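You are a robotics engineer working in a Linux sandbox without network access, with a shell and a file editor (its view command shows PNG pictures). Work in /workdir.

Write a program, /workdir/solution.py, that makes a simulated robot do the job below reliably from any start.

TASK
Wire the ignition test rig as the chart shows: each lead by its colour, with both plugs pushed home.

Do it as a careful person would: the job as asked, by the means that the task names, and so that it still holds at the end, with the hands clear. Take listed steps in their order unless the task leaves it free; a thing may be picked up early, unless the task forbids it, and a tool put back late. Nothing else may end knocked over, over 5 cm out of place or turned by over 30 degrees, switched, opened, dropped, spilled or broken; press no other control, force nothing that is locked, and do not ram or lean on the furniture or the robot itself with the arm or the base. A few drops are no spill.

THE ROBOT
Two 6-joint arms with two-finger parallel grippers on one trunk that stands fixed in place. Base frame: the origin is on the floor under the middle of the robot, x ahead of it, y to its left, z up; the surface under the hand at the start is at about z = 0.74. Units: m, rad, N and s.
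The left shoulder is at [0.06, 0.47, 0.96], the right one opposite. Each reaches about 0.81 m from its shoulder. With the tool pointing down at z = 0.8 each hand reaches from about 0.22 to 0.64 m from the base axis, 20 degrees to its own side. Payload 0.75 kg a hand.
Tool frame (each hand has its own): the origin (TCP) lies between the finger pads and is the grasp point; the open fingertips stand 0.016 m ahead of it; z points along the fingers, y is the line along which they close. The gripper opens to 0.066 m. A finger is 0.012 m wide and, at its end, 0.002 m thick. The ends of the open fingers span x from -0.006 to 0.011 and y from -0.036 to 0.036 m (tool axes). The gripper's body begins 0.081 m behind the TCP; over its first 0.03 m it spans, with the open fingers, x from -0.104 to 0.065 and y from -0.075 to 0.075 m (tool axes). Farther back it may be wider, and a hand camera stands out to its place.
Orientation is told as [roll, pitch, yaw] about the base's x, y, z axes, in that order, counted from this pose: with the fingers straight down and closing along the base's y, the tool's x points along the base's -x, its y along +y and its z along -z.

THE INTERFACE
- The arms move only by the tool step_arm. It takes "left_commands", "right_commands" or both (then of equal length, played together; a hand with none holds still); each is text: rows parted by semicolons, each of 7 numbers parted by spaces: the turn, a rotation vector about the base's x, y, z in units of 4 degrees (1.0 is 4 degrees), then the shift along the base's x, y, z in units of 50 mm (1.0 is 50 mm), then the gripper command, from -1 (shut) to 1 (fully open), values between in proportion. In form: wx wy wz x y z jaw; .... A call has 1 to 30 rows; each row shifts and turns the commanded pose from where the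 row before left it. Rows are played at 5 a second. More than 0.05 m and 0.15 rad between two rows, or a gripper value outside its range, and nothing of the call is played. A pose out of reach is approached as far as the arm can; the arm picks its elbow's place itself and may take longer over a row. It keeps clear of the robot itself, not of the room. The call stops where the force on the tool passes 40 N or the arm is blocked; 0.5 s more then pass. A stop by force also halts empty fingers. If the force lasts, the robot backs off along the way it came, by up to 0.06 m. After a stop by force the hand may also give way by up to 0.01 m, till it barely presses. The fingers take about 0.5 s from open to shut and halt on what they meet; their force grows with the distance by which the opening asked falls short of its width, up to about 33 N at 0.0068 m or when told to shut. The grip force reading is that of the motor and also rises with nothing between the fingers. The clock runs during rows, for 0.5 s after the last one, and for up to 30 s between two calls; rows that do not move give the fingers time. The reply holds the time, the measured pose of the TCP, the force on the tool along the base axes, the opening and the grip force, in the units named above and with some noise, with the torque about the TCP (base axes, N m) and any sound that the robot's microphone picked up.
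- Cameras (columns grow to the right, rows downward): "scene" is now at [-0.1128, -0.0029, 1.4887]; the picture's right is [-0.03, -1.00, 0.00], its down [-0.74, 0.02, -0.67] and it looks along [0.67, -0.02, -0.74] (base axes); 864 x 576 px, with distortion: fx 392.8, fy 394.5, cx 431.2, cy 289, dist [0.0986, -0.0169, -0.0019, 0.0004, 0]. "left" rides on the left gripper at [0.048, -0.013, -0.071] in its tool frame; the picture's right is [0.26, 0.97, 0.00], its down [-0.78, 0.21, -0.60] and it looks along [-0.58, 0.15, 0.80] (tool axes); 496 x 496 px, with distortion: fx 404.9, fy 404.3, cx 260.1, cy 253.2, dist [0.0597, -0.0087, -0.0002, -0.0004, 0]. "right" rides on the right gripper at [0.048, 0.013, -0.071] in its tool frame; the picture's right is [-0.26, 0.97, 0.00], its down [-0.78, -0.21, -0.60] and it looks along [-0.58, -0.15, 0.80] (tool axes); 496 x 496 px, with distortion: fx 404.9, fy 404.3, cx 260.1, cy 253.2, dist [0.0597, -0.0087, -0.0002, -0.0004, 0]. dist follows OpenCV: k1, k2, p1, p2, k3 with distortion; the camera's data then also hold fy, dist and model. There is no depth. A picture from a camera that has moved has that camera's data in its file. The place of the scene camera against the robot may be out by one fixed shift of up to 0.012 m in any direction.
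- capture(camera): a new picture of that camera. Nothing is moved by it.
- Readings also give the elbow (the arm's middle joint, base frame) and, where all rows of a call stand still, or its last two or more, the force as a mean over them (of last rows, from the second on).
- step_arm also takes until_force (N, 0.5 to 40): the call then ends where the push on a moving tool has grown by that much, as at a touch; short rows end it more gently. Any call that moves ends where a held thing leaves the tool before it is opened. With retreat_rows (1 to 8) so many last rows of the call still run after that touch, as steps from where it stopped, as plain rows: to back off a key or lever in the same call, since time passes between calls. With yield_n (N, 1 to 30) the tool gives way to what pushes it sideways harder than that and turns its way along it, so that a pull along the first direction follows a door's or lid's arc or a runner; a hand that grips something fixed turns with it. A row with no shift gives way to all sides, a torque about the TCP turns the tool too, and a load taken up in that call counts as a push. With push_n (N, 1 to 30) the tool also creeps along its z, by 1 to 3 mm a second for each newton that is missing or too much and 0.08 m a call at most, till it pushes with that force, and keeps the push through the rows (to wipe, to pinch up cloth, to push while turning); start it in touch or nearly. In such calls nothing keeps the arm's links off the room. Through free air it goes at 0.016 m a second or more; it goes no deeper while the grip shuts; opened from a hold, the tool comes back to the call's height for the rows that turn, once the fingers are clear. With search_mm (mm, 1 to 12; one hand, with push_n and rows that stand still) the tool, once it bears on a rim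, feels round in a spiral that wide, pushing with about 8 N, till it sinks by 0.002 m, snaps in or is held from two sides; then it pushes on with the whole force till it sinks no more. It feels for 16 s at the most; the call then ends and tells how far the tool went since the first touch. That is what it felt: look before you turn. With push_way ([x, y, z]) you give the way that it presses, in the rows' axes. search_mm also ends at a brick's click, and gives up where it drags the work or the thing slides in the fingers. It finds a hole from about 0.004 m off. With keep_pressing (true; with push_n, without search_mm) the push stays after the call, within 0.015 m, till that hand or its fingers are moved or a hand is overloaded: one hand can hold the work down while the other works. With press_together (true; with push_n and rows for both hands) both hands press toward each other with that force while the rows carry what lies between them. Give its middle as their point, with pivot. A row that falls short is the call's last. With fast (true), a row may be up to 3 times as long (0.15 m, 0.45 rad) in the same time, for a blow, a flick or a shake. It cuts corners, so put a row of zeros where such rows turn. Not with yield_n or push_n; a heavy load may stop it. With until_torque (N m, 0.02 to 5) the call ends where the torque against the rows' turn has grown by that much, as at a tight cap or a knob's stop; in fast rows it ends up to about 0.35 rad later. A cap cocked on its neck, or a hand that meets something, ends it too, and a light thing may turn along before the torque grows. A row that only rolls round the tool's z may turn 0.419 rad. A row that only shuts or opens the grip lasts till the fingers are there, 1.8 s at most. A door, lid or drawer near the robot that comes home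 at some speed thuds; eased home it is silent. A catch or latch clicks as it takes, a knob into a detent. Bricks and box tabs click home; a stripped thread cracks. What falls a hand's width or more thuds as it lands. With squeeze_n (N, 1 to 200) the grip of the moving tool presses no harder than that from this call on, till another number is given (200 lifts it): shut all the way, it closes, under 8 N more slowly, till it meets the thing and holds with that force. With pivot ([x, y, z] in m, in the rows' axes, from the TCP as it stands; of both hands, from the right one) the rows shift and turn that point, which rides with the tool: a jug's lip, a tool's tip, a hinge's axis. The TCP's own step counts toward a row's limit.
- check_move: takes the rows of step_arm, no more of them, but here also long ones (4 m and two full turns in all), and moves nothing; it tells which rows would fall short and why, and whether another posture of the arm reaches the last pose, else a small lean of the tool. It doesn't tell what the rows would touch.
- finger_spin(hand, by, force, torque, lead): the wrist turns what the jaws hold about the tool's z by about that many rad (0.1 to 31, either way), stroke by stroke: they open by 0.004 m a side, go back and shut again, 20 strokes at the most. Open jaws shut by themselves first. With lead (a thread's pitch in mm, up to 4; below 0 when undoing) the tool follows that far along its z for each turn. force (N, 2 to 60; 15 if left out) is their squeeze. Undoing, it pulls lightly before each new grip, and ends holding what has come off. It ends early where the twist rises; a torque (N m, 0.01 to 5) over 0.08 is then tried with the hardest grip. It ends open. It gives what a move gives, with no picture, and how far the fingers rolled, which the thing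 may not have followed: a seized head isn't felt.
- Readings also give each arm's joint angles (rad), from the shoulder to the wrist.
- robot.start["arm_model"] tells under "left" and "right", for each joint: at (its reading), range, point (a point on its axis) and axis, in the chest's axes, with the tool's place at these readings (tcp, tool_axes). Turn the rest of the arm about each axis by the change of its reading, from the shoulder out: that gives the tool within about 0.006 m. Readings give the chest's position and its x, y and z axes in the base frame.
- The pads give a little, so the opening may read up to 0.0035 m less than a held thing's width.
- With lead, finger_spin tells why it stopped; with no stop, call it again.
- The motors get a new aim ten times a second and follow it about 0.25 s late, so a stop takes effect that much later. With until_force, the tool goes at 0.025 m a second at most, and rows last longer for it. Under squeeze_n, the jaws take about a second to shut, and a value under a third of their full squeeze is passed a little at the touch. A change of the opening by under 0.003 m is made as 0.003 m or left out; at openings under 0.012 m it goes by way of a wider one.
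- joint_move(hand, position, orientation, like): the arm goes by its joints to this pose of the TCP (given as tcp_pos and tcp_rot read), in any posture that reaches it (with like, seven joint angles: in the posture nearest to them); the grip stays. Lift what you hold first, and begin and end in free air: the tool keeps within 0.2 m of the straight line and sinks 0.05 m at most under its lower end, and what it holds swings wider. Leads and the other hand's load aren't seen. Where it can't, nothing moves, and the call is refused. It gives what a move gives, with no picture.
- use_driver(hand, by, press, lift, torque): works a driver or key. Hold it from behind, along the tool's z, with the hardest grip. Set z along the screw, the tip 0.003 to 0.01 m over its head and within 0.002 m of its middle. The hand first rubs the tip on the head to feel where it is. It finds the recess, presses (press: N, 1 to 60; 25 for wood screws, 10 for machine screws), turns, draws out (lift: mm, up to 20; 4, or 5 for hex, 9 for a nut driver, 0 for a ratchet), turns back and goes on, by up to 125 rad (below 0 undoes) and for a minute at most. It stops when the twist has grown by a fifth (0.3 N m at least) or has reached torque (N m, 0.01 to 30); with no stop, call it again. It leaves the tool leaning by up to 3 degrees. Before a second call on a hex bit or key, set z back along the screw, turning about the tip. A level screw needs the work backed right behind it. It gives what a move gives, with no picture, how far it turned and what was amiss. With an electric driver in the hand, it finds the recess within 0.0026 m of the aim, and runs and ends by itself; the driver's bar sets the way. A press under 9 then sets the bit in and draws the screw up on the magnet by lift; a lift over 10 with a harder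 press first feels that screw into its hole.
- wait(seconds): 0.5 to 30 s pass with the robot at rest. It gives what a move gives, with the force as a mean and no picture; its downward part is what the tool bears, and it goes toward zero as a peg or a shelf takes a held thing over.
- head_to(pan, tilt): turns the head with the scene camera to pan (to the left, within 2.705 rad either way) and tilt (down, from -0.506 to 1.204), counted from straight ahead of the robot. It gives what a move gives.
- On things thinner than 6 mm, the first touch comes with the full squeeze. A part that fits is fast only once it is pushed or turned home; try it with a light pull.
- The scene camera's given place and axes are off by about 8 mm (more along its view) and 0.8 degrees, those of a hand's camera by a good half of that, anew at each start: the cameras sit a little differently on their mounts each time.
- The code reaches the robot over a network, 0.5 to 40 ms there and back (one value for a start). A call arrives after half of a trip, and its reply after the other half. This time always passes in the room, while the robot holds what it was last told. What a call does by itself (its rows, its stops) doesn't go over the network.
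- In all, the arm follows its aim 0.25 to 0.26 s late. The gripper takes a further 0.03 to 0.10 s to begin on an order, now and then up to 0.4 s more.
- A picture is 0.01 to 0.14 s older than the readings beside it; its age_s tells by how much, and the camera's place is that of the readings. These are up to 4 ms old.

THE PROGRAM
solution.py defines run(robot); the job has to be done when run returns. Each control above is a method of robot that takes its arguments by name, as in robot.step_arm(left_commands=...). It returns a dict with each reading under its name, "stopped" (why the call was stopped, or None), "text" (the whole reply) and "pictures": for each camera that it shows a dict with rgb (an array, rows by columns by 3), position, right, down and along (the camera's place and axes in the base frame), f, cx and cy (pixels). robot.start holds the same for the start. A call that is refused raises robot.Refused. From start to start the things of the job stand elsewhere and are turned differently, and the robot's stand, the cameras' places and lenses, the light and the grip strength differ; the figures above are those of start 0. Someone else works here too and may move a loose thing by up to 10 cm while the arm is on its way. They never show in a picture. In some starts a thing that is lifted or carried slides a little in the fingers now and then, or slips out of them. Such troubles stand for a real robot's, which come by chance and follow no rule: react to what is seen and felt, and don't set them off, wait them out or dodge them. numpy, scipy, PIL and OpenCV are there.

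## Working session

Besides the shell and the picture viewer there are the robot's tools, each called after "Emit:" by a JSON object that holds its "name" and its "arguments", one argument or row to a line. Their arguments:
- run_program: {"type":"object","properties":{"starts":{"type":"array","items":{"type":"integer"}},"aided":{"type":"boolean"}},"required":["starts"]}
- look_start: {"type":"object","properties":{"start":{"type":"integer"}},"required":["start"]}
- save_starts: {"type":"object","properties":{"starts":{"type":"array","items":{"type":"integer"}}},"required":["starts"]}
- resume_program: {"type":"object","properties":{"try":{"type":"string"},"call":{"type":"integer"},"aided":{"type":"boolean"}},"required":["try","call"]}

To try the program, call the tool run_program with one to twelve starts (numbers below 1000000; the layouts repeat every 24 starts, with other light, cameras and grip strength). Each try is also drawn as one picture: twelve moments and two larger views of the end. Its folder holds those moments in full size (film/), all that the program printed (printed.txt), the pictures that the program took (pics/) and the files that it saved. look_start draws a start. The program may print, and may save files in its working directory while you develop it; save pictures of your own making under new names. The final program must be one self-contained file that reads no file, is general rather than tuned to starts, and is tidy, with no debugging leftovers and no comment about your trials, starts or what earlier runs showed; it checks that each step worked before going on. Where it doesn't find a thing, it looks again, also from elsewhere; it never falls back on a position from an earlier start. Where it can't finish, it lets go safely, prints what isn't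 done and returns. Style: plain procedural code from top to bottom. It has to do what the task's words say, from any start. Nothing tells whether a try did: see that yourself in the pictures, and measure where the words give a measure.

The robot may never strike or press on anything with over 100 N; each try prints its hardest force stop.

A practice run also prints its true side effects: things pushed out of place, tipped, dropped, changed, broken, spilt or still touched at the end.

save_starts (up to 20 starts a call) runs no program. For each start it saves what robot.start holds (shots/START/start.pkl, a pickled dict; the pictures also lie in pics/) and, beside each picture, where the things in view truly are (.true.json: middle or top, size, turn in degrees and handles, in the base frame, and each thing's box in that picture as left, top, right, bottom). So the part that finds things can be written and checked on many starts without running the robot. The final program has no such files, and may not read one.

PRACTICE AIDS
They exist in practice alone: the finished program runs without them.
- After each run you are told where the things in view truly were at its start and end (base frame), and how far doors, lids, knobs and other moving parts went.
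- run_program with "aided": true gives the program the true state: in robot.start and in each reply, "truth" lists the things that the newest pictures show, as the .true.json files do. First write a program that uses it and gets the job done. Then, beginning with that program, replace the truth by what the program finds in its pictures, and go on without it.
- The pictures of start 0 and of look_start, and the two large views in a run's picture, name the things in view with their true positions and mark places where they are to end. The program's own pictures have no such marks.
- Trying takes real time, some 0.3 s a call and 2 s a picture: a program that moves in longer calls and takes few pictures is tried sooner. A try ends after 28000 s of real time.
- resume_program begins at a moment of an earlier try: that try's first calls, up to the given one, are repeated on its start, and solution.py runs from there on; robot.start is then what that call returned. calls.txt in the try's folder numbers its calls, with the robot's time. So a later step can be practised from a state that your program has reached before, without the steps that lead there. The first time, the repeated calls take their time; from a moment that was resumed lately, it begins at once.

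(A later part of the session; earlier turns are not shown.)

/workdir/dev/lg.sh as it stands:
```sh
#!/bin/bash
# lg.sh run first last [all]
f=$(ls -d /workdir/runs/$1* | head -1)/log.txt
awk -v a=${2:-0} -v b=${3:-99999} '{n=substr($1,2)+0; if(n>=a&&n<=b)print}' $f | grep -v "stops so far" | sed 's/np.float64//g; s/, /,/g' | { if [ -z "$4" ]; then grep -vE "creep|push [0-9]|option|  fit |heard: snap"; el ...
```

```bash
cd /workdir; W=170 dev/lg.sh 021_start9 0 9999 | cut -c1-170 | head -170; ls runs/021_start9 | head -100; cat dev/util.py
```

```text
[4] row 0.86 [584.0,62.0,766.0] 0.006 1.025
[20] mount left [-2.4,-0.3,6.5] [(0.93),(0.88),(0.9),(0.9),(0.94),(0.92)] [0.1,0.2,0.2]
[36] mount right [1.2,3.7,-2.9] [(0.7),(0.68),(0.63),(0.73),(0.63),(0.67)] [0.6,0.3,1.6]
[36] calibration [562.5,55.6,766.0] yaw -0.06 [[-0.2,-0.5,0.7,1.7,-2.4,-3.4],[-0.6,0.1,-0.3,0.5,0.4,1.3]] [(0.993),(0.989)] rings [14,15] errors [0.6 1.1 1.5]
[36] calibration [562.4,55.3,766.0] yaw -0.23 [[-0.2,-0.4,0.6,1.6,-2.4,-3.3],[-0.7,0.0,-0.1,0.7,0.3,1.2]] [(0.987),(0.993)] rings [14,15] errors [0.5 1.2 1.4]
[37] JOB black 9 right lean 0.4 roll -0.0 from [401.0,-70.5,746.0] yaw -0.26 score 0.72 cost 1.7 
[41]   plug black share 0.88 ([-0.5,0.5,0.4],[-0.26,0.05])
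[46]   plug black share 0.83 ([0.7,-0.5,-0.7],[-0.25,0.05])
[57]   shut 0.0104 touched True lowest 741.0 seen [401.2,-70.4,745.7] grasp [400.8,-72.2,747.2] roll 0
[71]   touched [-0.9,1.3,6.0]
[75]   held share 0.85 [-0.3,-0.1,-11.1] [0.005 0.025] expected [1.2,0.0,-12.2] [ 0.    -0.004]
[75]   ring [([0.0,0.2,1.1],(0.6))]
[76]   truth [519.0,-249.0,761.0] -believed [1.1,2.1,-1.7] yaw 0.0 0.2 tilt 90 1.5 [0.754,0.767]
[84]   at hole [-0.3,0.4,-0.5] pressed 0.0 q [ 0.5   0.65  1.64 -0.35  0.54  0.74]
[94]   pushed 17 depth 12.0 snapped True
[95]   truth [547.0,-255.0,767.0] -believed [1.2,2.0,-0.6] yaw 0.0 0.1 tilt 88 -0.4 [0.759,0.774]
[101] JOB black 8 right lean 0.4 roll -0.0 from [422.0,-90.0,746.0] yaw 1.31 score 0.76 cost -2.0 
[105]   plug black share 0.50 False
[105]   not seen True
[105] SETBACK
[109] JOB black 8 right lean 0.4 roll -0.0 from [422.0,-90.0,746.0] yaw 1.31 score 0.76 cost 0.0 
[115]   plug black share 0.50 False
[115]   not seen True
[115] SETBACK
[119] JOB green 0 left lean 0.4 roll 0.0 from [494.0,268.5,746.0] yaw 0.13 score 0.72 cost 1.8 
[123]   plug green share 0.92 ([-2.7,-3.6,2.4],[0.01,0.02])
[129]   plug green share 0.88 ([0.9,0.2,-0.1],[0.01,0.01])
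[140]   shut 0.0104 touched True lowest 741.2 seen [492.2,265.1,748.3] grasp [491.6,264.4,747.5] roll 0
[154]   touched [-1.4,0.0,5.8]
[159]   held share 0.84 [2.0,-0.1,-10.3] [-0.008  0.041] expected [1.8,0.0,-12.3] [0.    0.014]
[159]   ring [([0.0,-0.2,1.7],(0.71))]
[160]   truth [521.0,365.0,761.0] -believed [-1.3,2.7,-1.3] yaw 0.0 -0.8 tilt 91 2.1 [0.755,0.768]
[168]   at hole [-0.2,0.0,-0.5] pressed 0.0 q [ 0.25  0.57  1.8  -0.23  0.48  0.47]
[178]   pushed 17 depth 7.0 snapped False
[179]   truth [541.0,370.0,766.0] -believed [-3.5,2.7,-2.1] yaw 0.0 -0.9 tilt 90 -0.2 [0.76,0.773]
[191] STOP left stopped in row 1 (left hand): the force on the tool passed its limit at 40 N (the readings are from after the stop); the commanded pose is now the measure
[191]   pushed 21.5 depth 7.4 snapped False
[192]   truth [542.0,370.0,766.0] -believed [-2.9,2.6,-2.2] yaw 0.0 -1.1 tilt 90 -0.0 [0.76,0.773]
[208]   pushed 26 depth 8.1 snapped False
[209]   truth [542.0,370.0,766.0] -believed [-3.4,2.5,-2.1] yaw -1.0 -1.4 tilt 90 0.2 [0.76,0.773]
[223]   pushed 23 depth 9.3 snapped False
[224]   truth [544.0,370.0,766.0] -believed [-2.7,2.6,-1.9] yaw 0.0 -1.2 tilt 90 0.8 [0.759,0.772]
[237]   touched [0.3,-0.1,6.2]
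[240]   held share 0.86 [1.9,-0.2,-10.4] [-0.004  0.053] expected [2.0,-0.1,-10.3] [-0.008  0.041]
[240]   ring [([0.0,0.1,0.1],(0.67))]
[241]   truth [520.0,366.0,762.0] -believed [-2.6,3.1,-3.1] yaw 0.0 -0.3 tilt 90 1.1 [0.755,0.769]
[249]   at hole [-0.0,-0.2,0.2] pressed 0.0 q [ 0.25  0.57  1.79 -0.22  0.48  0.46]
[258]   pushed 15.5 depth 5.7 snapped False
[259]   truth [539.0,370.0,767.0] -believed [-3.3,2.9,-1.2] yaw 0.0 -0.5 tilt 89 -0.2 [0.76,0.774]
[270] STOP left stopped in row 1 (left hand): the force on the tool passed its limit at 41 N (the readings are from after the stop); the commanded pose is now the measure
[270]   pushed 20 depth 4.7 snapped False
[271]   truth [539.0,370.0,767.0] -believed [-3.4,2.8,-1.2] yaw 0.0 -0.9 tilt 89 -0.2 [0.76,0.774]
[286]   pushed 24.5 depth 6.0 snapped False
[287]   truth [541.0,370.0,766.0] -believed [-2.4,2.7,-1.9] yaw 0.0 -0.9 tilt 90 0.3 [0.759,0.773]
[303]   pushed 26 depth 7.1 snapped False
[304]   truth [542.0,370.0,766.0] -believed [-2.6,2.6,-1.7] yaw 0.0 -1.1 tilt 90 0.7 [0.759,0.773]
[316]   touched [-0.2,0.3,6.7]
[320]   held share 0.83 [1.5,-0.2,-10.2] [-0.005  0.056] expected [1.9,-0.2,-10.4] [-0.004  0.053]
[320]   ring [([0.0,-0.3,0.3],(0.67))]
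[321]   truth [520.0,366.0,760.0] -believed [-1.9,3.1,-2.5] yaw 0.0 -0.6 tilt 90 0.3 [0.753,0.767]
[330]   at hole [0.4,0.2,1.5] pressed 0.0 q [ 0.25  0.57  1.78 -0.22  0.49  0.46]
[342] STOP left stopped in row 1 (left hand): the force on the tool passed its limit at 40 N (the readings are from after the stop); the commanded pose is now the measure
[342]   pushed 21.5 depth 6.0 snapped False
[343]   truth [540.0,370.0,768.0] -believed [-3.1,3.1,-2.5] yaw 1.0 -0.0 tilt 85 0.3 [0.759,0.777]
[359]   pushed 26 depth 7.4 snapped False
[360]   truth [541.0,370.0,769.0] -believed [-3.6,3.1,-2.3] yaw 3.0 -0.0 tilt 83 0.5 [0.758,0.779]
[376]   pushed 26 depth 8.1 snapped False
[377]   truth [542.0,370.0,769.0] -believed [-2.9,3.0,-2.3] yaw 3.0 -0.0 tilt 83 0.6 [0.758,0.779]
[393]   pushed 26 depth 8.4 snapped False
[394]   truth [542.0,370.0,768.0] -believed [-3.3,3.1,-3.1] yaw 3.0 -0.1 tilt 84 0.7 [0.758,0.779]
[407]   touched [1.2,0.1,6.3]
[410]   held share 0.88 [0.5,-0.2,-11.2] [-0.009 -0.042] expected [1.5,-0.2,-10.2] [-0.005  0.056]
[410]   ring [([0.0,0.3,-0.3],(0.67))]
[411]   truth [518.0,366.0,761.0] -believed [-3.7,3.3,-3.2] yaw 2.0 -1.0 tilt 84 -4.8 [0.75,0.771]
[420]   at hole [-0.2,0.7,-2.2] pressed 0.0 q [ 0.26  0.56  1.87 -0.38  0.35  0.62]
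[425]   pushed 8 depth -0.2 snapped False
[426]   truth [535.0,371.0,764.0] -believed [-1.9,3.2,-1.8] yaw 1.0 -1.0 tilt 88 -0.8 [0.755,0.773]
[441] SETBACK
[444] JOB green 0 left lean 0.4 roll 0.0 from [456.5,370.5,746.0] yaw 0.26 score 0.71 cost 0.1 
[448]   plug green share 0.97 ([-3.4,-2.5,2.2],[0.17,0.01])
[454]   plug green share 0.95 ([0.9,0.3,-0.5],[0.17,0.01])
[464]   shut 0.01 touched True lowest 741.0 seen [454.0,368.3,747.7] grasp [454.1,367.7,748.8] roll 0.1
[476]   touched [-1.0,-0.1,5.9]
[479]   held share 0.81 [1.0,-0.3,-11.8] [-0.012  0.033] expected [1.3,0.0,-13.7] [0.    0.012]
[479]   ring [([0.0,-0.4,1.7],(0.67))]
[480]   truth [521.0,365.0,763.0] -believed [-2.5,2.9,-2.8] yaw -1.0 -1.0 tilt 92 2.3 [0.755,0.771]
[489]   at hole [-0.2,0.6,-1.1] pressed 0.0 q [ 0.25  0.57  1.8  -0.24  0.48  0.48]
[496] STOP left stopped in row 1 (left hand): the force on the tool passed its limit at 40 N (the readings are from after the stop); the commanded pose is now the measure
[496]   pushed 14 depth 6.9 snapped False
[497]   truth [541.0,370.0,766.0] -believed [-3.3,3.2,-1.6] yaw 0.0 -0.7 tilt 91 -0.3 [0.758,0.774]
[513]   pushed 26 depth 7.7 snapped False
[514]   truth [542.0,370.0,766.0] -believed [-3.0,3.1,-1.3] yaw 0.0 -0.8 tilt 91 0.1 [0.758,0.774]
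[526]   pushed 20 depth 12.1 snapped True
[527]   truth [547.0,370.0,767.0] -believed [-2.3,3.0,-2.3] yaw 1.0 -0.8 tilt 88 0.4 [0.758,0.776]
[533] JOB green 1 left lean 0.4 roll 0.0 from [461.0,232.5,746.0] yaw -0.65 score 0.79 cost -1.2 
[537]   plug green share 0.89 ([1.9,0.3,-1.3],[-0.67,0.03])
[542]   plug green share 0.77 ([-0.8,0.5,2.1],[-0.66,0.04])
[552]   shut 0.01 touched True lowest 741.0 seen [462.1,233.2,746.8] grasp [462.2,234.6,749.0] roll -0.1
[566]   touched [-0.4,-1.3,6.4]
[570]   held share 0.86 [1.3,-0.1,-12.7] [-0.003  0.025] expected [2.0,0.0,-14.0] [ 0.    -0.002]
[570]   ring [([0.0,0.1,1.4],(0.67))]
[571]   truth [520.0,269.0,760.0] -believed [-1.8,2.1,-1.3] yaw 0.0 -0.6 tilt 90 1.3 [0.752,0.768]
[581]   at hole [0.8,0.5,-0.1] pressed 0.0 q [ 0.46  0.65  1.65 -0.36  0.57  0.77]
[593]   pushed 20 depth 12.0 snapped True
[594]   truth [547.0,274.0,767.0] -believed [-2.1,2.4,-2.0] yaw -2.0 -0.5 tilt 87 -0.2 [0.758,0.776]
[600] JOB yellow 3 left lean 0.4 roll 0.0 from [522.5,235.5,746.0] yaw -0.39 score 0.70 cost 2.2 
[604]   plug yellow share 0.96 ([-1.9,0.7,1.6],[-0.45,0.03])
[610]   plug yellow share 0.93 ([-0.1,0.5,0.4],[-0.45,0.02])
[620]   shut 0.0104 touched True lowest 741.1 seen [520.5,236.6,748.0] grasp [518.9,236.0,748.0] roll 0
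[634]   touched [-1.0,-1.8,6.7]
[639]   held share 0.85 [2.8,-0.3,-11.4] [-0.01   0.044] expected [2.4,0.0,-12.9] [0.    0.013]
[639]   ring [([0.0,-1.9,1.1],(0.67))]
[640]   truth [521.0,123.0,761.0] -believed [-1.1,2.0,-0.7] yaw -1.0 -1.4 tilt 91 2.3 [0.754,0.768]
[648]   at hole [0.4,-0.7,0.1] pressed 0.0 q [ 0.71  0.88  1.19 -0.34  0.86  0.94]
[660]   pushed 20 depth 12.1 snapped True
[661]   truth [547.0,128.0,767.0] -believed [-1.8,2.4,-1.9] yaw 0.0 -1.4 tilt 86 0.3 [0.759,0.775]
[667] JOB yellow 2 left lean 0.4 roll 0.0 from [512.0,270.0,746.0] yaw 0.52 score 0.68 cost -1.3 
[671]   plug yellow share 0.69 ([-2.8,0.2,0.7],[0.63,-0.16])
[677]   plug yellow share 0.81 ([1.3,0.8,1.2],[0.62,0.01])
[687]   shut 0.0104 touched True lowest 741.1 seen [510.5,271.0,747.9] grasp [510.8,270.4,747.6] roll 0
[701]   touched [-2.1,-0.7,6.7]
[706]   held share 0.81 [1.8,-0.0,-11.7] [0.   0.05] expected [1.4,0.0,-12.4] [0.    0.007]
[706]   ring [([0.0,0.1,1.7],(0.67))]
[707]   truth [521.0,221.0,760.0] -believed [-1.4,2.0,-1.1] yaw 0.0 -0.1 tilt 92 2.9 [0.751,0.768]
[716]   at hole [0.5,0.4,-0.6] pressed 0.0 q [ 0.55  0.71  1.51 -0.33  0.69  0.81]
[730] STOP left stopped in row 1 (left hand): the force on the tool passed its limit at 40 N (the readings are from after the stop); the commanded pose is now the measure
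[730]   pushed 24.5 depth 9.8 snapped False
[731]   truth [544.0,226.0,767.0] -believed [-2.2,2.4,-2.1] yaw 1.0 -0.6 tilt 88 -0.4 [0.758,0.775]
[747]   pushed 26 depth 10.4 snapped False
[748]   truth [544.0,226.0,767.0] -believed [-2.5,2.3,-1.9] yaw 0.0 -0.9 tilt 88 -0.3 [0.758,0.775]
[764]   pushed 26 depth 10.8 snapped False
[765]   truth [545.0,226.0,767.0] -believed [-1.9,2.4,-1.9] yaw 1.0 -0.8 tilt 88 -0.2 [0.758,0.775]
[781]   pushed 26 depth 10.9 snapped False
[782]   truth [544.0,226.0,766.0] -believed [-2.8,2.4,-2.7] yaw 1.0 -0.5 tilt 89 -0.2 [0.758,0.775]
[795]   touched [0.9,-0.9,7.1]
[799]   held share 0.88 [1.3,-0.2,-11.9] [-0.     0.042] expected [1.8,-0.0,-11.7] [0.   0.05]
[799]   ring [([0.0,-0.1,0.1],(0.67))]
[800]   truth [521.0,221.0,762.0] -believed [-2.1,2.3,-2.3] yaw 1.0 -0.1 tilt 89 0.0 [0.754,0.77]
[809]   at hole [0.1,0.1,-1.1] pressed 0.0 q [ 0.55  0.71  1.52 -0.35  0.67  0.84]
[821]   pushed 20 depth 9.8 snapped False
[822]   truth [544.0,226.0,766.0] -believed [-2.4,2.2,-2.2] yaw 0.0 -0.6 tilt 90 -0.1 [0.758,0.774]
[838]   pushed 26 depth 10.1 snapped False
[839]   truth [544.0,226.0,766.0] -believed [-2.6,2.7,-2.2] yaw 0.0 -0.6 tilt 89 0.1 [0.758,0.774]
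[853]   pushed 23 depth 10.1 snapped False
[854]   truth [545.0,226.0,766.0] -believed [-1.6,2.4,-2.2] yaw 0.0 -0.8 tilt 89 0.1 [0.758,0.774]
[870]   pushed 26 depth 10.4 snapped False
[871]   truth [544.0,226.0,766.0] -believed [-3.4,2.3,-2.3] yaw 0.0 -1.2 tilt 89 0.1 [0.758,0.775]
[884]   touched [0.9,-0.8,6.7]
[889]   held share 0.70 [0.0,-0.2,-11.3] [0.    0.027] expected [1.3,-0.2,-11.9] [-0.     0.042]
[889]   ring [([0.0,0.1,0.4],(0.67))]
[890]   truth [522.0,221.0,762.0] -believed [-0.5,1.7,-1.8] yaw 1.0 -0.4 tilt 89 -0.8 [0.753,0.77]
[899]   at hole [0.5,0.7,2.0] pressed 0.0 q [ 0.55  0.7   1.53 -0.36  0.65  0.84]
[913]   pushed 23 depth 9.5 snapped False
[914]   truth [544.0,226.0,767.0] -believed [-2.0,2.2,-2.8] yaw 0.0 -0.7 tilt 87 -0.4 [0.758,0.776]
[930]   pushed 26 depth 10.2 snapped False
[931]   truth [545.0,227.0,767.0] -believed [-1.3,3.1,-2.8] yaw 0.0 -1.0 tilt 87 -0.9 [0.758,0.776]
[947]   pushed 26 depth 11.2 snapped False
[948]   truth [545.0,226.0,767.0] -believed [-2.6,2.4,-2.5] yaw 1.0 -0.6 tilt 88 -0.7 [0.758,0.776]
[960]   pushed 20 depth 11.2 snapped False
[961]   truth [545.0,226.0,767.0] -believed [-2.6,2.5,-2.3] yaw 1.0 -0.6 tilt 88 -0.8 [0.758,0.775]
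[974]   touched [1.4,-1.4,6.4]
[979]   held share 0.81 [-1.0,-0.3,-12.0] [-0.008  0.02 ] expected [0.0,-0.2,-11.3] [0.    0.027]
[979]   ring [([0.0,-0.1,-0.8],(0.62))]
[980]   truth [521.0,222.0,761.0] -believed [-1.3,2.4,-1.4] yaw 1.0 -0.6 tilt 89 -0.5 [0.753,0.769]
[990]   at hole [-0.2,-0.5,-3.2] pressed 0.0 q [ 0.55  0.71  1.54 -0.38  0.63  0.86]
[995]   pushed 8 depth -0.1 snapped False
[996]   truth [535.0,226.0,762.0] -believed [-1.7,3.0,-2.4] yaw 0.0 -1.2 tilt 89 -0.8 [0.754,0.771]
[1012] SETBACK
[1014] STOP left stopped in row 2 (left hand): the force on the tool passed its limit at 40 N (the readings are from after the stop); the commanded pose is now the measur
[1017] JOB yellow 2 left lean 0.4 roll 0.0 from [464.0,226.5,746.0] yaw 0.52 score 0.66 cost -2.0 
calls.txt
film
film.png
log.txt
pics
printed.txt
solution.py
state0036.pkl
state0097.pkl
state0105.pkl
state0115.pkl
state0441.pkl
state0529.pkl
state0596.pkl
state0663.pkl
state1012.pkl
state1079.pkl
state1138.pkl
state1201.pkl
state1241.pkl
state1308.pkl
state1372.pkl
state1380.pkl
state1387.pkl
survey.pkl
t0037.pkl
t0101.pkl
t0109.pkl
t0119.pkl
t0444.pkl
t0533.pkl
t0600.pkl
t0667.pkl
t1017.pkl
t1083.pkl
t1142.pkl
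t1205.pkl
t1245.pkl
t1312.pkl
t1376.pkl
t1383.pkl
t1390.pkl
v0041_plug_8.pkl
v0046_plug_9.pkl
v0075_held_10.pkl
v0105_plug_13.pkl
v0115_plug_16.pkl
v0123_plug_19.pkl
v0129_plug_20.pkl
v0159_held_21.pkl
v0240_held_22.pkl
v0320_held_23.pkl
v0410_held_24.pkl
v0448_plug_27.pkl
v0454_plug_28.pkl
v0479_held_29.pkl
v0537_plug_32.pkl
v0542_plug_33.pkl
v0570_held_34.pkl
v0604_plug_37.pkl
v0610_plug_38.pkl
v0639_held_39.pkl
v0671_plug_42.pkl
v0677_plug_43.pkl
v0706_held_44.pkl
v0799_held_45.pkl
v0889_held_46.pkl
v0979_held_47.pkl
v1021_plug_50.pkl
v1027_plug_51.pkl
v1054_held_52.pkl
v1087_plug_55.pkl
v1092_plug_56.pkl
v1114_held_57.pkl
v1146_plug_60.pkl
v1150_plug_61.pkl
v1178_held_62.pkl
v1210_plug_65.pkl
v1215_plug_66.pkl
v1250_plug_69.pkl
v1255_plug_70.pkl
v1283_held_71.pkl
v1316_plug_74.pkl
v1321_plug_75.pkl
v1349_held_76.pkl
v1380_plug_79.pkl
v1387_plug_82.pkl
import json,cv2,glob,numpy as np
np.set_printoptions(precision=4,suppress=True,linewidth=200)
def loadv(f,mod=None):
    f=glob.glob(f)[0]
    d=json.load(open(f[:-4]+'.json')); d['rgb']=cv2.imread(f)[:,:,::-1]
    return {'rgb': np.asarray(d['rgb'], np.float32), 'eye': np.array(d['position'], float),
            'axes': np.array([d['right'], d['down'], d['along']], float),
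            'lens': np.array([[d['f'], 0, d['cx']], [0, d['fy'], d['cy']], [0, 0, 1.0]]),'dist': np.array(d['dist'], float)}
def crop(v,pts,size=150,z=3,cols=None,centre=None,gain=1.3):
    c=np.clip(np.mean(pts,0) if centre is None else centre,size/2,np.array(v['rgb'].shape[1::-1])-size/2-1).astype(int)-size//2
    im=np.clip(v['rgb'][c[1]:c[1]+size,c[0]:c[0]+size,::-1]*gain,0,255).astype(np.uint8)
    im=cv2.resize(im,None,fx=z,fy=z,interpolation=cv2.INTER_CUBIC)
    for k,p in enumerate(pts):
        q=(p-c+0.5)*z-0.5; cv2.circle(im,(int(round(q[0])),int(round(q[1]))),1,(255,0,255) if cols is None or cols[k] else (255,255,255),-1)
    return np.ascontiguousarray(im[::-1,::-1]) if v['rgb'].shape[0]==v['rgb'].shape[1] else im
def sheet(ims,cols,out='/workdir/dev/a.png'):
    ims=list(ims)+[np.zeros_like(ims[0])]*(-len(ims)%cols)
    cv2.imwrite(out,np.vstack([np.hstack(ims[i:i+cols]) for i in range(0,len(ims),cols)]))
```

```bash
cd /workdir; W=150 dev/lg.sh 021_start9 160 225 all; W=150 dev/lg.sh 021_start9 481 530 all | grep -v creep;  W=150 dev/lg.sh 021_start9 716 770 all | grep -v creep; W=150 dev/lg.sh 021_start9 1017 1500 | grep -E "JOB|pushed|STOP|SETB|truth" | cut -c1-130
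```

```text
[160]   truth [521.0,365.0,761.0] -believed [-1.3,2.7,-1.3] yaw 0.0 -0.8 tilt 91 2.1 [0.755,0.768]
[164]     creep [-15.0,0.4,-1.2] pressed 0.0
[165]     creep [-10.5,-0.7,-1.8] pressed 0.0
[166]     creep [-5.9,-0.7,-1.0] pressed 0.0
[167]     creep [-3.3,-0.3,0.1] pressed 0.0
[168]     creep [-1.4,-0.1,-0.2] pressed 0.0
[168]   at hole [-0.2,0.0,-0.5] pressed 0.0 q [ 0.25  0.57  1.8  -0.23  0.48  0.47]
[169]     push 2 [0.8,0.1,-0.1] [-7.4,0.9,2.8] 0.0104 False
[170]     push 4 [1.9,-0.1,0.5] [-10.8,2.3,2.3] 0.0104 False
[171]     push 6 [3.1,-0.2,0.4] [-10.9,0.1,1.8] 0.0104 False
[172]     push 8 [4.0,-0.3,0.2] [-16.2,1.9,1.5] 0.0104 False
[173]     push 10 [5.6,-0.1,0.4] [-17.6,1.9,-2.2] 0.0104 False
[174]     push 12 [6.5,-0.4,0.6] [-19.6,1.0,-0.9] 0.0104 False
[175]     push 14 [6.8,-0.5,0.4] [-26.1,2.8,1.1] 0.0104 False
[176]     push 15.5 [6.9,-0.6,0.3] [-35.6,3.8,-1.6] 0.0104 False
[177]     push 17 [7.0,-0.6,0.2] [-36.8,3.7,0.2] 0.0104 False
[178]   pushed 17 depth 7.0 snapped False
[179]   truth [541.0,370.0,766.0] -believed [-3.5,2.7,-2.1] yaw 0.0 -0.9 tilt 90 -0.2 [0.76,0.773]
[180]     push 2 [6.8,-0.3,0.4] [-15.7,2.2,1.7] 0.0104 False
[181]     push 4 [6.8,-0.4,0.4] [-19.9,2.7,0.0] 0.0104 False
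[182]     push 6 [6.8,-0.3,0.4] [-18.9,2.3,2.5] 0.0104 False
[183]     push 8 [6.8,-0.4,0.4] [-21.8,3.1,-1.1] 0.0104 False
[184]     push 10 [6.8,-0.5,0.3] [-19.2,1.2,-1.5] 0.0104 False
[185]     push 12 [6.8,-0.5,0.3] [-22.7,1.7,-1.8] 0.0104 False
[186]     push 14 [6.8,-0.6,0.3] [-23.7,2.1,-1.6] 0.0104 False
[187]     push 15.5 [6.9,-0.6,0.2] [-22.1,0.6,-3.5] 0.0104 False
[188]     push 17 [7.2,-0.9,0.5] [-22.3,0.3,-5.2] 0.0104 False
[189]     push 18.5 [7.4,-0.8,0.4] [-25.1,0.4,-6.7] 0.0104 False
[190]     push 20 [7.6,-0.9,0.3] [-27.7,0.7,-5.3] 0.0104 False
[191] STOP left stopped in row 1 (left hand): the force on the tool passed its limit at 40 N (the readings are from after the stop); the commanded pos
[191]     push 21.5 [7.4,-0.2,0.5] [-11.9,2.1,4.6] 0.0104 False
[191]   pushed 21.5 depth 7.4 snapped False
[192]   truth [542.0,370.0,766.0] -believed [-2.9,2.6,-2.2] yaw 0.0 -1.1 tilt 90 -0.0 [0.76,0.773]
[193]     push 2 [7.2,-0.2,0.6] [-16.1,2.7,3.4] 0.0104 False
[194]     push 4 [7.2,-0.2,0.5] [-16.0,2.8,0.4] 0.0104 False
[195]     push 6 [7.1,-0.4,0.7] [-12.1,0.7,1.0] 0.0104 False
[196]     push 8 [7.1,-0.3,0.6] [-17.0,2.1,-0.6] 0.0104 False
[197]     push 10 [7.2,-0.5,0.5] [-18.2,1.1,-1.3] 0.0104 False
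[198]     push 12 [7.2,-0.5,0.5] [-19.5,1.4,-0.9] 0.0104 False
[199]     push 14 [7.3,-0.6,0.4] [-22.6,1.9,-3.4] 0.0104 False
[200]     push 15.5 [7.3,-0.6,0.4] [-20.5,1.0,-2.0] 0.0104 False
[201]     push 17 [7.5,-0.6,0.5] [-20.7,0.2,-3.3] 0.0104 False
[202]     push 18.5 [7.7,-0.6,0.5] [-20.8,1.6,-5.7] 0.0104 False
[203]     push 20 [7.9,-0.7,0.4] [-24.3,0.4,-5.7] 0.0104 False
[204]     push 21.5 [7.9,-1.1,0.2] [-24.4,-0.3,-4.9] 0.0104 False
[205]     push 23 [8.0,-1.1,0.2] [-34.5,3.0,-8.1] 0.0104 False
[206]     push 24.5 [8.0,-1.1,0.1] [-33.0,2.6,-6.9] 0.0104 False
[207]     push 26 [8.1,-1.2,0.1] [-33.2,2.1,-7.8] 0.0104 False
[208]   pushed 26 depth 8.1 snapped False
[209]   truth [542.0,370.0,766.0] -believed [-3.4,2.5,-2.1] yaw -1.0 -1.4 tilt 90 0.2 [0.76,0.773]
[210]     push 2 [7.6,-0.3,0.6] [-6.0,0.5,3.7] 0.0104 False
[211]     push 4 [7.5,-0.3,0.6] [-11.3,1.5,2.4] 0.0104 False
[212]     push 6 [7.5,-0.4,0.6] [-7.0,1.1,1.6] 0.0104 False
[213]     push 8 [7.5,-0.4,0.6] [-9.9,0.8,-0.7] 0.0104 False
[214]     push 10 [7.7,-0.4,0.5] [-15.0,0.8,-2.7] 0.0104 False
[215]     push 12 [7.8,-0.6,0.5] [-11.9,0.5,-0.5] 0.0104 False
[216]     push 14 [8.1,-0.5,0.6] [-15.9,1.5,-1.3] 0.0104 False
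[217]     push 15.5 [8.2,-0.5,0.4] [-16.7,0.3,-1.3] 0.0104 False
[218]     push 17 [8.4,-0.6,0.5] [-20.1,0.7,-2.3] 0.0104 False
[219]     push 18.5 [8.4,-0.6,0.3] [-24.3,0.9,-7.6] 0.0104 False
[220]     push 20 [8.6,-0.7,0.2] [-23.9,2.1,-7.0] 0.0104 False
[221]     push 21.5 [9.0,-0.8,0.2] [-25.7,0.0,-7.3] 0.0104 False
[222]     push 23 [9.3,-0.8,0.2] [-37.5,3.5,-10.5] 0.0104 False
[223]   pushed 23 depth 9.3 snapped False
[224]   truth [544.0,370.0,766.0] -believed [-2.7,2.6,-1.9] yaw 0.0 -1.2 tilt 90 0.8 [0.759,0.772]
[489]   at hole [-0.2,0.6,-1.1] pressed 0.0 q [ 0.25  0.57  1.8  -0.24  0.48  0.48]
[490]     push 2 [0.3,0.4,-0.8] [-13.7,3.7,4.3] 0.01 False
[491]     push 4 [0.6,0.2,-0.7] [-13.5,1.2,5.9] 0.01 False
[492]     push 6 [2.3,-0.4,0.1] [-12.3,0.9,1.2] 0.01 False
[493]     push 8 [5.1,-0.7,0.1] [-12.3,0.4,-1.2] 0.01 False
[494]     push 10 [6.7,-0.6,-0.0] [-21.6,3.2,0.5] 0.01 False
[495]     push 12 [7.1,-0.7,-0.3] [-31.5,3.0,0.5] 0.01 False
[496] STOP left stopped in row 1 (left hand): the force on the tool passed its limit at 40 N (the readings are from after the stop); the commanded pos
[496]     push 14 [6.9,-0.5,-0.2] [-12.3,2.4,4.1] 0.01 False
[496]   pushed 14 depth 6.9 snapped False
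[497]   truth [541.0,370.0,766.0] -believed [-3.3,3.2,-1.6] yaw 0.0 -0.7 tilt 91 -0.3 [0.758,0.774]
[498]     push 2 [6.7,-0.5,-0.1] [-16.3,2.6,2.1] 0.01 False
[499]     push 4 [6.7,-0.6,-0.1] [-20.9,2.8,1.5] 0.01 False
[500]     push 6 [6.5,-0.6,-0.1] [-10.8,0.2,1.6] 0.01 False
[501]     push 8 [6.6,-0.6,-0.1] [-15.3,1.2,-2.4] 0.01 False
[502]     push 10 [6.7,-0.7,-0.2] [-19.2,1.7,-3.0] 0.01 False
[503]     push 12 [6.8,-0.7,-0.3] [-11.4,-0.4,-2.4] 0.01 False
[504]     push 14 [6.9,-0.9,-0.3] [-17.8,1.1,-3.1] 0.01 False
[505]     push 15.5 [7.0,-0.8,-0.2] [-16.3,-0.7,-2.7] 0.01 False
[506]     push 17 [7.2,-0.9,-0.1] [-16.3,0.9,-4.8] 0.01 False
[507]     push 18.5 [7.3,-0.9,-0.5] [-25.7,1.3,-6.9] 0.01 False
[508]     push 20 [7.4,-1.0,-0.5] [-24.1,-0.2,-5.6] 0.01 False
[509]     push 21.5 [7.4,-1.0,-0.6] [-25.6,1.8,-6.3] 0.01 False
[510]     push 23 [7.5,-1.1,-0.6] [-29.3,0.2,-8.5] 0.01 False
[511]     push 24.5 [7.6,-1.1,-0.6] [-29.3,2.3,-8.1] 0.01 False
[512]     push 26 [7.7,-1.2,-0.7] [-28.2,0.8,-9.1] 0.01 False
[513]   pushed 26 depth 7.7 snapped False
[514]   truth [542.0,370.0,766.0] -believed [-3.0,3.1,-1.3] yaw 0.0 -0.8 tilt 91 0.1 [0.758,0.774]
[515]     push 2 [7.5,-0.5,-0.3] [-17.4,4.2,3.2] 0.01 False
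[516]     push 4 [7.5,-0.5,-0.3] [-20.6,3.4,1.3] 0.01 False
[517]     push 6 [7.4,-0.6,-0.3] [-18.9,2.5,0.7] 0.01 False
[518]     push 8 [7.4,-0.7,-0.4] [-8.7,0.1,1.9] 0.01 False
[519]     push 10 [7.5,-0.7,-0.5] [-21.5,3.0,-1.8] 0.01 False
[520]     push 12 [7.6,-0.8,-0.5] [-16.1,0.7,-1.0] 0.01 False
[521]     push 14 [7.6,-0.8,-0.5] [-24.2,2.1,-5.0] 0.01 False
[522]     push 15.5 [7.7,-0.9,-0.5] [-26.8,3.1,-3.9] 0.01 False
[523]     push 17 [7.7,-0.8,-0.5] [-21.7,1.8,-1.1] 0.01 False
[524]    text ['heard: snap']
[524]     push 18.5 [11.9,-0.6,1.7] [-19.3,1.1,-8.3] 0.01 True
[525]     push 20 [12.1,-0.8,1.8] [-30.1,3.7,-5.8] 0.01 True
[526]   pushed 20 depth 12.1 snapped True
[527]   truth [547.0,370.0,767.0] -believed [-2.3,3.0,-2.3] yaw 1.0 -0.8 tilt 88 0.4 [0.758,0.776]
[716]   at hole [0.5,0.4,-0.6] pressed 0.0 q [ 0.55  0.71  1.51 -0.33  0.69  0.81]
[717]     push 2 [2.0,-0.1,0.6] [-13.3,7.6,3.0] 0.01 False
[718]     push 4 [2.7,-0.2,0.7] [-15.4,6.8,2.9] 0.01 False
[719]     push 6 [3.4,-0.1,0.6] [-15.7,7.3,2.6] 0.01 False
[720]     push 8 [5.2,-0.3,0.6] [-16.2,6.2,0.6] 0.01 False
[721]     push 10 [6.4,-0.3,0.6] [-18.9,5.9,0.0] 0.01 False
[722]     push 12 [7.0,-0.4,0.6] [-24.2,7.6,0.0] 0.01 False
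[723]     push 14 [7.4,-0.5,0.4] [-26.7,8.4,-0.4] 0.01 False
[724]     push 15.5 [7.7,-0.5,0.5] [-26.1,7.0,-1.7] 0.01 False
[725]     push 17 [8.2,-0.8,0.5] [-30.9,9.1,-2.4] 0.01 False
[726]     push 18.5 [9.3,-0.6,0.6] [-29.7,7.8,-1.6] 0.01 False
[727]     push 20 [9.8,-0.6,0.7] [-31.9,7.1,0.6] 0.01 False
[728]     push 21.5 [9.9,-0.8,1.0] [-32.8,7.0,-0.7] 0.01 False
[729]     push 23 [10.1,-0.7,0.9] [-31.0,5.1,-1.8] 0.01 False
[730] STOP left stopped in row 1 (left hand): the force on the tool passed its limit at 40 N (the readings are from after the stop); the commanded pos
[730]     push 24.5 [9.8,-0.0,1.2] [-5.9,4.1,1.8] 0.01 False
[730]   pushed 24.5 depth 9.8 snapped False
[731]   truth [544.0,226.0,767.0] -believed [-2.2,2.4,-2.1] yaw 1.0 -0.6 tilt 88 -0.4 [0.758,0.775]
[732]     push 2 [9.7,-0.1,1.3] [-6.8,2.9,0.8] 0.01 False
[733]     push 4 [9.7,-0.1,1.3] [-7.0,1.8,-0.7] 0.01 False
[734]     push 6 [9.7,-0.2,1.2] [-11.1,4.2,-1.6] 0.01 False
[735]     push 8 [9.7,-0.4,1.2] [-9.2,1.2,-0.1] 0.01 False
[736]     push 10 [9.8,-0.5,1.1] [-8.7,-1.7,0.9] 0.01 False
[737]     push 12 [9.9,-0.3,1.0] [-13.6,0.5,-0.2] 0.01 False
[738]     push 14 [9.9,-0.4,1.0] [-17.5,1.6,-1.7] 0.01 False
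[739]     push 15.5 [9.9,-0.4,1.0] [-14.9,-0.5,-1.4] 0.01 False
[740]     push 17 [9.9,-0.5,1.0] [-15.7,-1.3,-3.6] 0.01 False
[741]     push 18.5 [10.0,-0.6,1.0] [-23.4,3.4,-3.3] 0.01 False
[742]     push 20 [10.1,-0.7,1.0] [-21.9,0.9,-1.6] 0.01 False
[743]     push 21.5 [10.2,-0.9,0.9] [-19.8,-0.8,-0.7] 0.01 False
[744]     push 23 [10.3,-0.9,0.8] [-27.0,1.9,-2.1] 0.01 False
[745]     push 24.5 [10.3,-0.9,0.8] [-27.8,1.7,-2.7] 0.01 False
[746]     push 26 [10.4,-1.0,0.8] [-30.9,3.2,-3.1] 0.01 False
[747]   pushed 26 depth 10.4 snapped False
[748]   truth [544.0,226.0,767.0] -believed [-2.5,2.3,-1.9] yaw 0.0 -0.9 tilt 88 -0.3 [0.758,0.775]
[749]     push 2 [10.1,-0.2,0.9] [-9.4,4.5,4.1] 0.01 False
[750]     push 4 [10.1,-0.3,1.0] [-14.7,6.1,2.8] 0.01 False
[751]     push 6 [10.1,-0.3,0.9] [-14.1,4.6,1.4] 0.01 False
[752]     push 8 [10.1,-0.5,0.9] [-17.7,6.3,0.5] 0.01 False
[753]     push 10 [10.1,-0.5,0.9] [-12.2,1.6,0.0] 0.01 False
[754]     push 12 [10.1,-0.6,0.9] [-19.0,4.5,0.2] 0.01 False
[755]     push 14 [10.0,-0.6,1.0] [-19.2,2.9,1.0] 0.01 False
[756]     push 15.5 [10.1,-0.7,1.0] [-22.6,3.9,-0.4] 0.01 False
[757]     push 17 [10.1,-0.7,1.0] [-24.6,3.8,-1.1] 0.01 False
[758]     push 18.5 [10.1,-0.9,1.0] [-23.1,2.8,0.5] 0.01 False
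[759]     push 20 [10.2,-0.9,0.9] [-28.7,5.0,-1.2] 0.01 False
[760]     push 21.5 [10.3,-1.1,1.0] [-28.9,4.7,0.2] 0.01 False
[761]     push 23 [10.3,-1.0,0.9] [-24.0,0.5,-1.1] 0.01 False
[762]     push 24.5 [10.3,-1.0,0.9] [-26.8,0.9,-1.7] 0.01 False
[763]     push 26 [10.8,-1.3,0.9] [-23.8,-0.9,-0.3] 0.01 False
[764]   pushed 26 depth 10.8 snapped False
[765]   truth [545.0,226.0,767.0] -believed [-1.9,2.4,-1.9] yaw 1.0 -0.8 tilt 88 -0.2 [0.758,0.775]
[766]     push 2 [10.4,-0.2,1.1] [-13.9,6.9,5.8] 0.01 False
[767]     push 4 [10.4,-0.3,1.1] [-15.5,6.6,5.3] 0.01 False
[768]     push 6 [10.4,-0.5,1.1] [-18.3,7.2,3.8] 0.01 False
[769]     push 8 [10.5,-0.5,1.0] [-21.0,7.8,5.4] 0.01 False
[770]     push 10 [10.5,-0.7,0.9] [-18.5,5.5,5.8] 0.01 False
[1017] JOB yellow 2 left lean 0.4 roll 0.0 from [464.0,226.5,746.0] yaw 0.52 score 0.66 cost -2.0 
[1055]   truth [521.0,221.0,759.0] -believed [-0.7,2.5,-1.3] yaw 0.0 -0.5 tilt 91 2.3 [0.75,0.767]
[1076]   pushed 18.5 depth 12.3 snapped True
[1077]   truth [547.0,226.0,766.0] -believed [-1.5,2.2,-2.2] yaw 0.0 -0.9 tilt 89 0.1 [0.758,0.775]
[1083] JOB blue 6 right lean 0.55 roll -0.0 from [459.5,55.5,746.0] yaw -0.13 score 0.79 cost 2.8 
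[1115]   truth [521.0,-57.0,760.0] -believed [1.1,2.0,-1.4] yaw 1.0 1.2 tilt 90 1.2 [0.753,0.767]
[1135]   pushed 17 depth 12.1 snapped True
[1136]   truth [547.0,-62.0,767.0] -believed [0.8,1.9,-1.1] yaw 1.0 1.5 tilt 88 -0.1 [0.759,0.774]
[1142] JOB blue 5 left lean 0.4 roll -0.3 from [467.0,99.0,746.0] yaw 1.05 score 0.83 cost -1.8 
[1179]   truth [520.0,28.0,763.0] -believed [-1.5,1.4,-1.3] yaw 0.0 -1.0 tilt 89 0.1 [0.754,0.772]
[1198]   pushed 17 depth 12.1 snapped True
[1199]   truth [547.0,32.0,766.0] -believed [-1.7,2.8,-1.9] yaw 1.0 -0.5 tilt 89 -0.1 [0.758,0.775]
[1205] JOB red 4 right lean 0.4 roll 0 from [401.0,-199.5,746.0] yaw 0.26 score 0.70 cost 4.2 relay to [400.0,40.0,746.0]
[1245] JOB red 4 left lean 0.4 roll -0.15 from [404.0,42.0,746.0] yaw 0.39 score 0.61 cost -0.3 
[1284]   truth [520.0,77.0,762.0] -believed [-1.4,2.5,-0.9] yaw 0.0 -0.2 tilt 90 0.7 [0.754,0.769]
[1305]   pushed 20 depth 12.3 snapped True
[1306]   truth [547.0,80.0,767.0] -believed [-2.3,2.5,-1.2] yaw 0.0 -0.9 tilt 88 0.2 [0.758,0.775]
[1312] JOB red 7 right lean 0.4 roll -0.0 from [383.0,-123.0,746.0] yaw -1.57 score 0.79 cost -0.3 
[1350]   truth [521.0,-106.0,758.0] -believed [1.5,2.2,-1.8] yaw -1.0 0.9 tilt 88 -0.5 [0.749,0.767]
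[1369]   pushed 17 depth 11.7 snapped True
[1370]   truth [547.0,-110.0,767.0] -believed [0.8,2.1,-0.3] yaw 0.0 1.1 tilt 88 0.2 [0.758,0.775]
[1376] JOB black 8 right lean 0.4 roll -0.0 from [399.5,-78.0,746.0] yaw 1.57 score 0.85 cost 0.0 
[1380] SETBACK
[1383] JOB black 8 right lean 0.4 roll -0.0 from [399.5,-78.0,746.0] yaw 1.57 score 0.86 cost 0.0 
[1387] SETBACK
```

```bash
cd /workdir; for r in "84 95" "581 594" "648 661" "1063 1077" "1123 1136" "1186 1199" "1292 1306" "1358 1370"; do W=150 dev/lg.sh 021_start9 $r all | grep -E "push |at hole" | sed 's/ False//; s/   */ /g'; echo; done
```

```text
[84] at hole [-0.3,0.4,-0.5] pressed 0.0 q [ 0.5 0.65 1.64 -0.35 0.54 0.74]
[85] push 2 [2.3,-0.3,0.8] [-8.5,-3.4,2.9] 0.0104
[86] push 4 [3.7,-0.3,0.7] [-12.8,-5.4,4.9] 0.0104
[87] push 6 [5.8,-0.2,0.7] [-16.5,-6.8,2.1] 0.0104
[88] push 8 [7.0,-0.3,0.7] [-21.0,-7.4,2.7] 0.0104
[89] push 10 [7.6,-0.3,0.7] [-23.6,-6.4,4.4] 0.0104
[90] push 12 [7.9,-0.3,0.6] [-24.5,-6.2,2.5] 0.0104
[91] push 14 [8.1,-0.3,0.7] [-26.1,-7.2,2.0] 0.0104
[92] push 15.5 [11.8,-0.6,0.9] [-18.1,-5.3,-2.6] 0.0104 True
[93] push 17 [12.0,-0.6,0.7] [-30.0,-7.7,1.1] 0.0104 True

[581] at hole [0.8,0.5,-0.1] pressed 0.0 q [ 0.46 0.65 1.65 -0.36 0.57 0.77]
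[582] push 2 [2.0,-0.3,0.5] [-8.0,1.8,2.1] 0.01
[583] push 4 [3.2,0.0,0.4] [-12.8,4.2,3.3] 0.01
[584] push 6 [3.7,-0.3,0.3] [-16.7,5.6,0.7] 0.01
[585] push 8 [5.5,-0.5,0.7] [-16.5,3.8,-0.5] 0.01
[586] push 10 [6.5,-0.6,0.4] [-20.2,4.5,-0.2] 0.01
[587] push 12 [7.3,-0.7,0.3] [-23.6,6.4,0.3] 0.01
[588] push 14 [7.7,-0.7,0.2] [-22.8,4.6,-0.1] 0.01
[589] push 15.5 [8.1,-0.7,0.2] [-23.5,3.4,-1.8] 0.01
[590] push 17 [9.9,-0.6,0.9] [-23.4,4.6,-4.3] 0.01
[591] push 18.5 [11.8,-0.7,1.6] [-23.2,4.2,-2.6] 0.01 True
[592] push 20 [12.0,-0.8,1.5] [-33.0,7.5,-1.3] 0.01 True

[648] at hole [0.4,-0.7,0.1] pressed 0.0 q [ 0.71 0.88 1.19 -0.34 0.86 0.94]
[649] push 2 [1.9,-0.4,0.5] [-13.1,10.1,2.4] 0.0104
[650] push 4 [3.1,-0.4,0.6] [-16.2,10.4,2.2] 0.0104
[651] push 6 [3.5,-0.5,0.6] [-16.9,9.4,3.0] 0.0104
[652] push 8 [3.8,-0.6,0.7] [-14.6,5.7,0.4] 0.0104
[653] push 10 [6.6,-0.6,1.0] [-6.8,-3.8,-0.3] 0.0104
[654] push 12 [6.9,-0.8,1.1] [-23.4,9.6,-1.5] 0.0104
[655] push 14 [7.1,-1.1,1.0] [-23.4,6.1,-0.9] 0.0104
[656] push 15.5 [7.6,-1.2,1.0] [-27.9,10.6,-1.9] 0.0104
[657] push 17 [7.8,-1.1,1.1] [-24.9,6.9,-1.9] 0.0104
[658] push 18.5 [9.9,-1.2,1.5] [-24.7,7.0,-1.9] 0.0104
[659] push 20 [12.1,-1.6,2.0] [-34.1,11.9,-0.8] 0.0104 True

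[1065] at hole [0.5,0.1,-0.9] pressed 0.0 q [ 0.55 0.71 1.52 -0.33 0.66 0.81]
[1066] push 2 [1.7,0.1,0.4] [-10.2,3.4,1.6] 0.01
[1067] push 4 [3.4,-0.4,0.5] [-6.6,1.2,0.3] 0.01
[1068] push 6 [5.5,-0.2,0.3] [-15.4,5.1,-0.3] 0.01
[1069] push 8 [6.6,-0.3,0.2] [-19.1,6.4,0.4] 0.01
[1070] push 10 [7.1,-0.5,0.2] [-21.7,7.1,1.0] 0.01
[1071] push 12 [7.6,-0.5,0.1] [-25.3,7.7,0.9] 0.01
[1072] push 14 [8.2,-0.7,0.3] [-25.3,5.8,0.6] 0.01
[1073] push 15.5 [8.4,-0.8,0.1] [-26.3,6.9,0.1] 0.01
[1074] push 17 [11.5,-0.7,0.8] [-20.6,3.6,-5.3] 0.01 True
[1075] push 18.5 [12.3,-0.7,0.6] [-29.9,6.1,-3.0] 0.01 True

[1125] at hole [0.8,-0.1,-0.2] pressed 0.0 q [ 0.84 0.96 1.06 -0.54 0.81 1.12]
[1126] push 2 [2.2,-0.3,0.2] [-7.4,-5.0,2.3] 0.0104
[1127] push 4 [3.0,-0.2,0.1] [-16.7,-13.0,3.6] 0.0104
[1128] push 6 [3.3,-0.3,0.2] [-15.0,-10.2,2.1] 0.0104
[1129] push 8 [5.4,-0.4,0.3] [-16.1,-10.2,2.1] 0.0104
[1130] push 10 [6.5,-0.7,0.1] [-21.3,-13.1,2.5] 0.0104
[1131] push 12 [7.2,-0.3,0.0] [-24.9,-12.3,2.5] 0.0104
[1132] push 14 [8.9,-0.6,0.1] [-21.7,-10.5,-1.0] 0.0104
[1133] push 15.5 [11.9,-0.4,0.8] [-27.4,-12.4,0.9] 0.0104 True
[1134] push 17 [12.1,-0.3,0.6] [-32.9,-15.8,1.3] 0.0104 True

[1188] at hole [-0.0,-0.1,-0.5] pressed 0.0 q [ 0.77 0.97 1.05 -0.17 0.66 0.98]
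[1189] push 2 [1.2,-0.4,0.6] [-14.3,10.7,2.1] 0.01
[1190] push 4 [2.6,-0.7,0.5] [-15.1,11.6,3.2] 0.01
[1191] push 6 [3.6,-0.7,0.6] [-11.8,5.6,1.9] 0.01
[1192] push 8 [4.9,-0.7,0.8] [-12.8,6.1,-0.4] 0.01
[1193] push 10 [6.0,-0.9,0.7] [-19.4,8.8,0.6] 0.01
[1194] push 12 [7.0,-1.2,0.6] [-25.3,12.4,0.4] 0.01
[1195] push 14 [8.0,-1.5,0.7] [-30.5,14.8,1.4] 0.01
[1196] push 15.5 [11.5,-1.2,0.9] [-21.8,7.3,-1.0] 0.01 True
[1197] push 17 [12.1,-1.5,0.5] [-34.5,16.1,2.2] 0.01 True

[1293] at hole [0.6,0.6,-0.6] pressed 0.0 q [ 0.74 0.91 1.14 -0.26 0.75 0.97]
[1294] push 2 [1.8,0.1,0.0] [-13.3,10.0,1.5] 0.0104
[1295] push 4 [2.9,-0.2,0.4] [-11.2,6.0,1.8] 0.0104
[1296] push 6 [4.1,-0.5,0.3] [-17.7,11.3,1.5] 0.0104
[1297] push 8 [5.5,-0.5,0.3] [-13.7,5.4,0.5] 0.0104
[1298] push 10 [6.5,-0.7,0.2] [-21.4,12.1,0.5] 0.0104
[1299] push 12 [7.2,-0.9,0.3] [-25.7,11.3,1.0] 0.0104
[1300] push 14 [7.8,-0.9,0.4] [-29.5,12.7,-0.1] 0.0104
[1301] push 15.5 [8.0,-1.0,0.4] [-20.2,4.6,-0.3] 0.0104
[1302] push 17 [10.1,-0.8,1.2] [-26.2,8.2,-2.3] 0.0104
[1303] push 18.5 [12.1,-0.9,1.3] [-31.7,13.2,-0.8] 0.0104 True
[1304] push 20 [12.3,-1.2,1.2] [-38.2,13.8,-0.1] 0.0104 True

[1359] at hole [-0.2,-0.6,-0.1] pressed 0.0 q [ 0.75 0.88 1.19 -0.39 0.79 0.94]
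[1360] push 2 [1.0,-0.1,0.8] [-11.7,-8.3,2.6] 0.01
[1361] push 4 [1.3,-0.3,0.8] [-12.2,-8.6,1.7] 0.01
[1362] push 6 [2.2,-0.2,1.0] [-15.3,-8.8,-0.2] 0.01
[1363] push 8 [3.4,-0.1,0.9] [-15.2,-7.2,0.2] 0.01
[1364] push 10 [6.3,-0.1,0.9] [-20.3,-9.1,-0.3] 0.01
[1365] push 12 [7.0,-0.2,0.8] [-22.8,-10.7,1.4] 0.01
[1366] push 14 [7.4,-0.3,0.8] [-22.1,-7.7,-0.4] 0.01
[1367] push 15.5 [11.0,-0.3,0.8] [-19.7,-5.1,-4.3] 0.01 True
[1368] push 17 [11.7,-0.3,0.3] [-32.1,-12.3,0.6] 0.01 True
```

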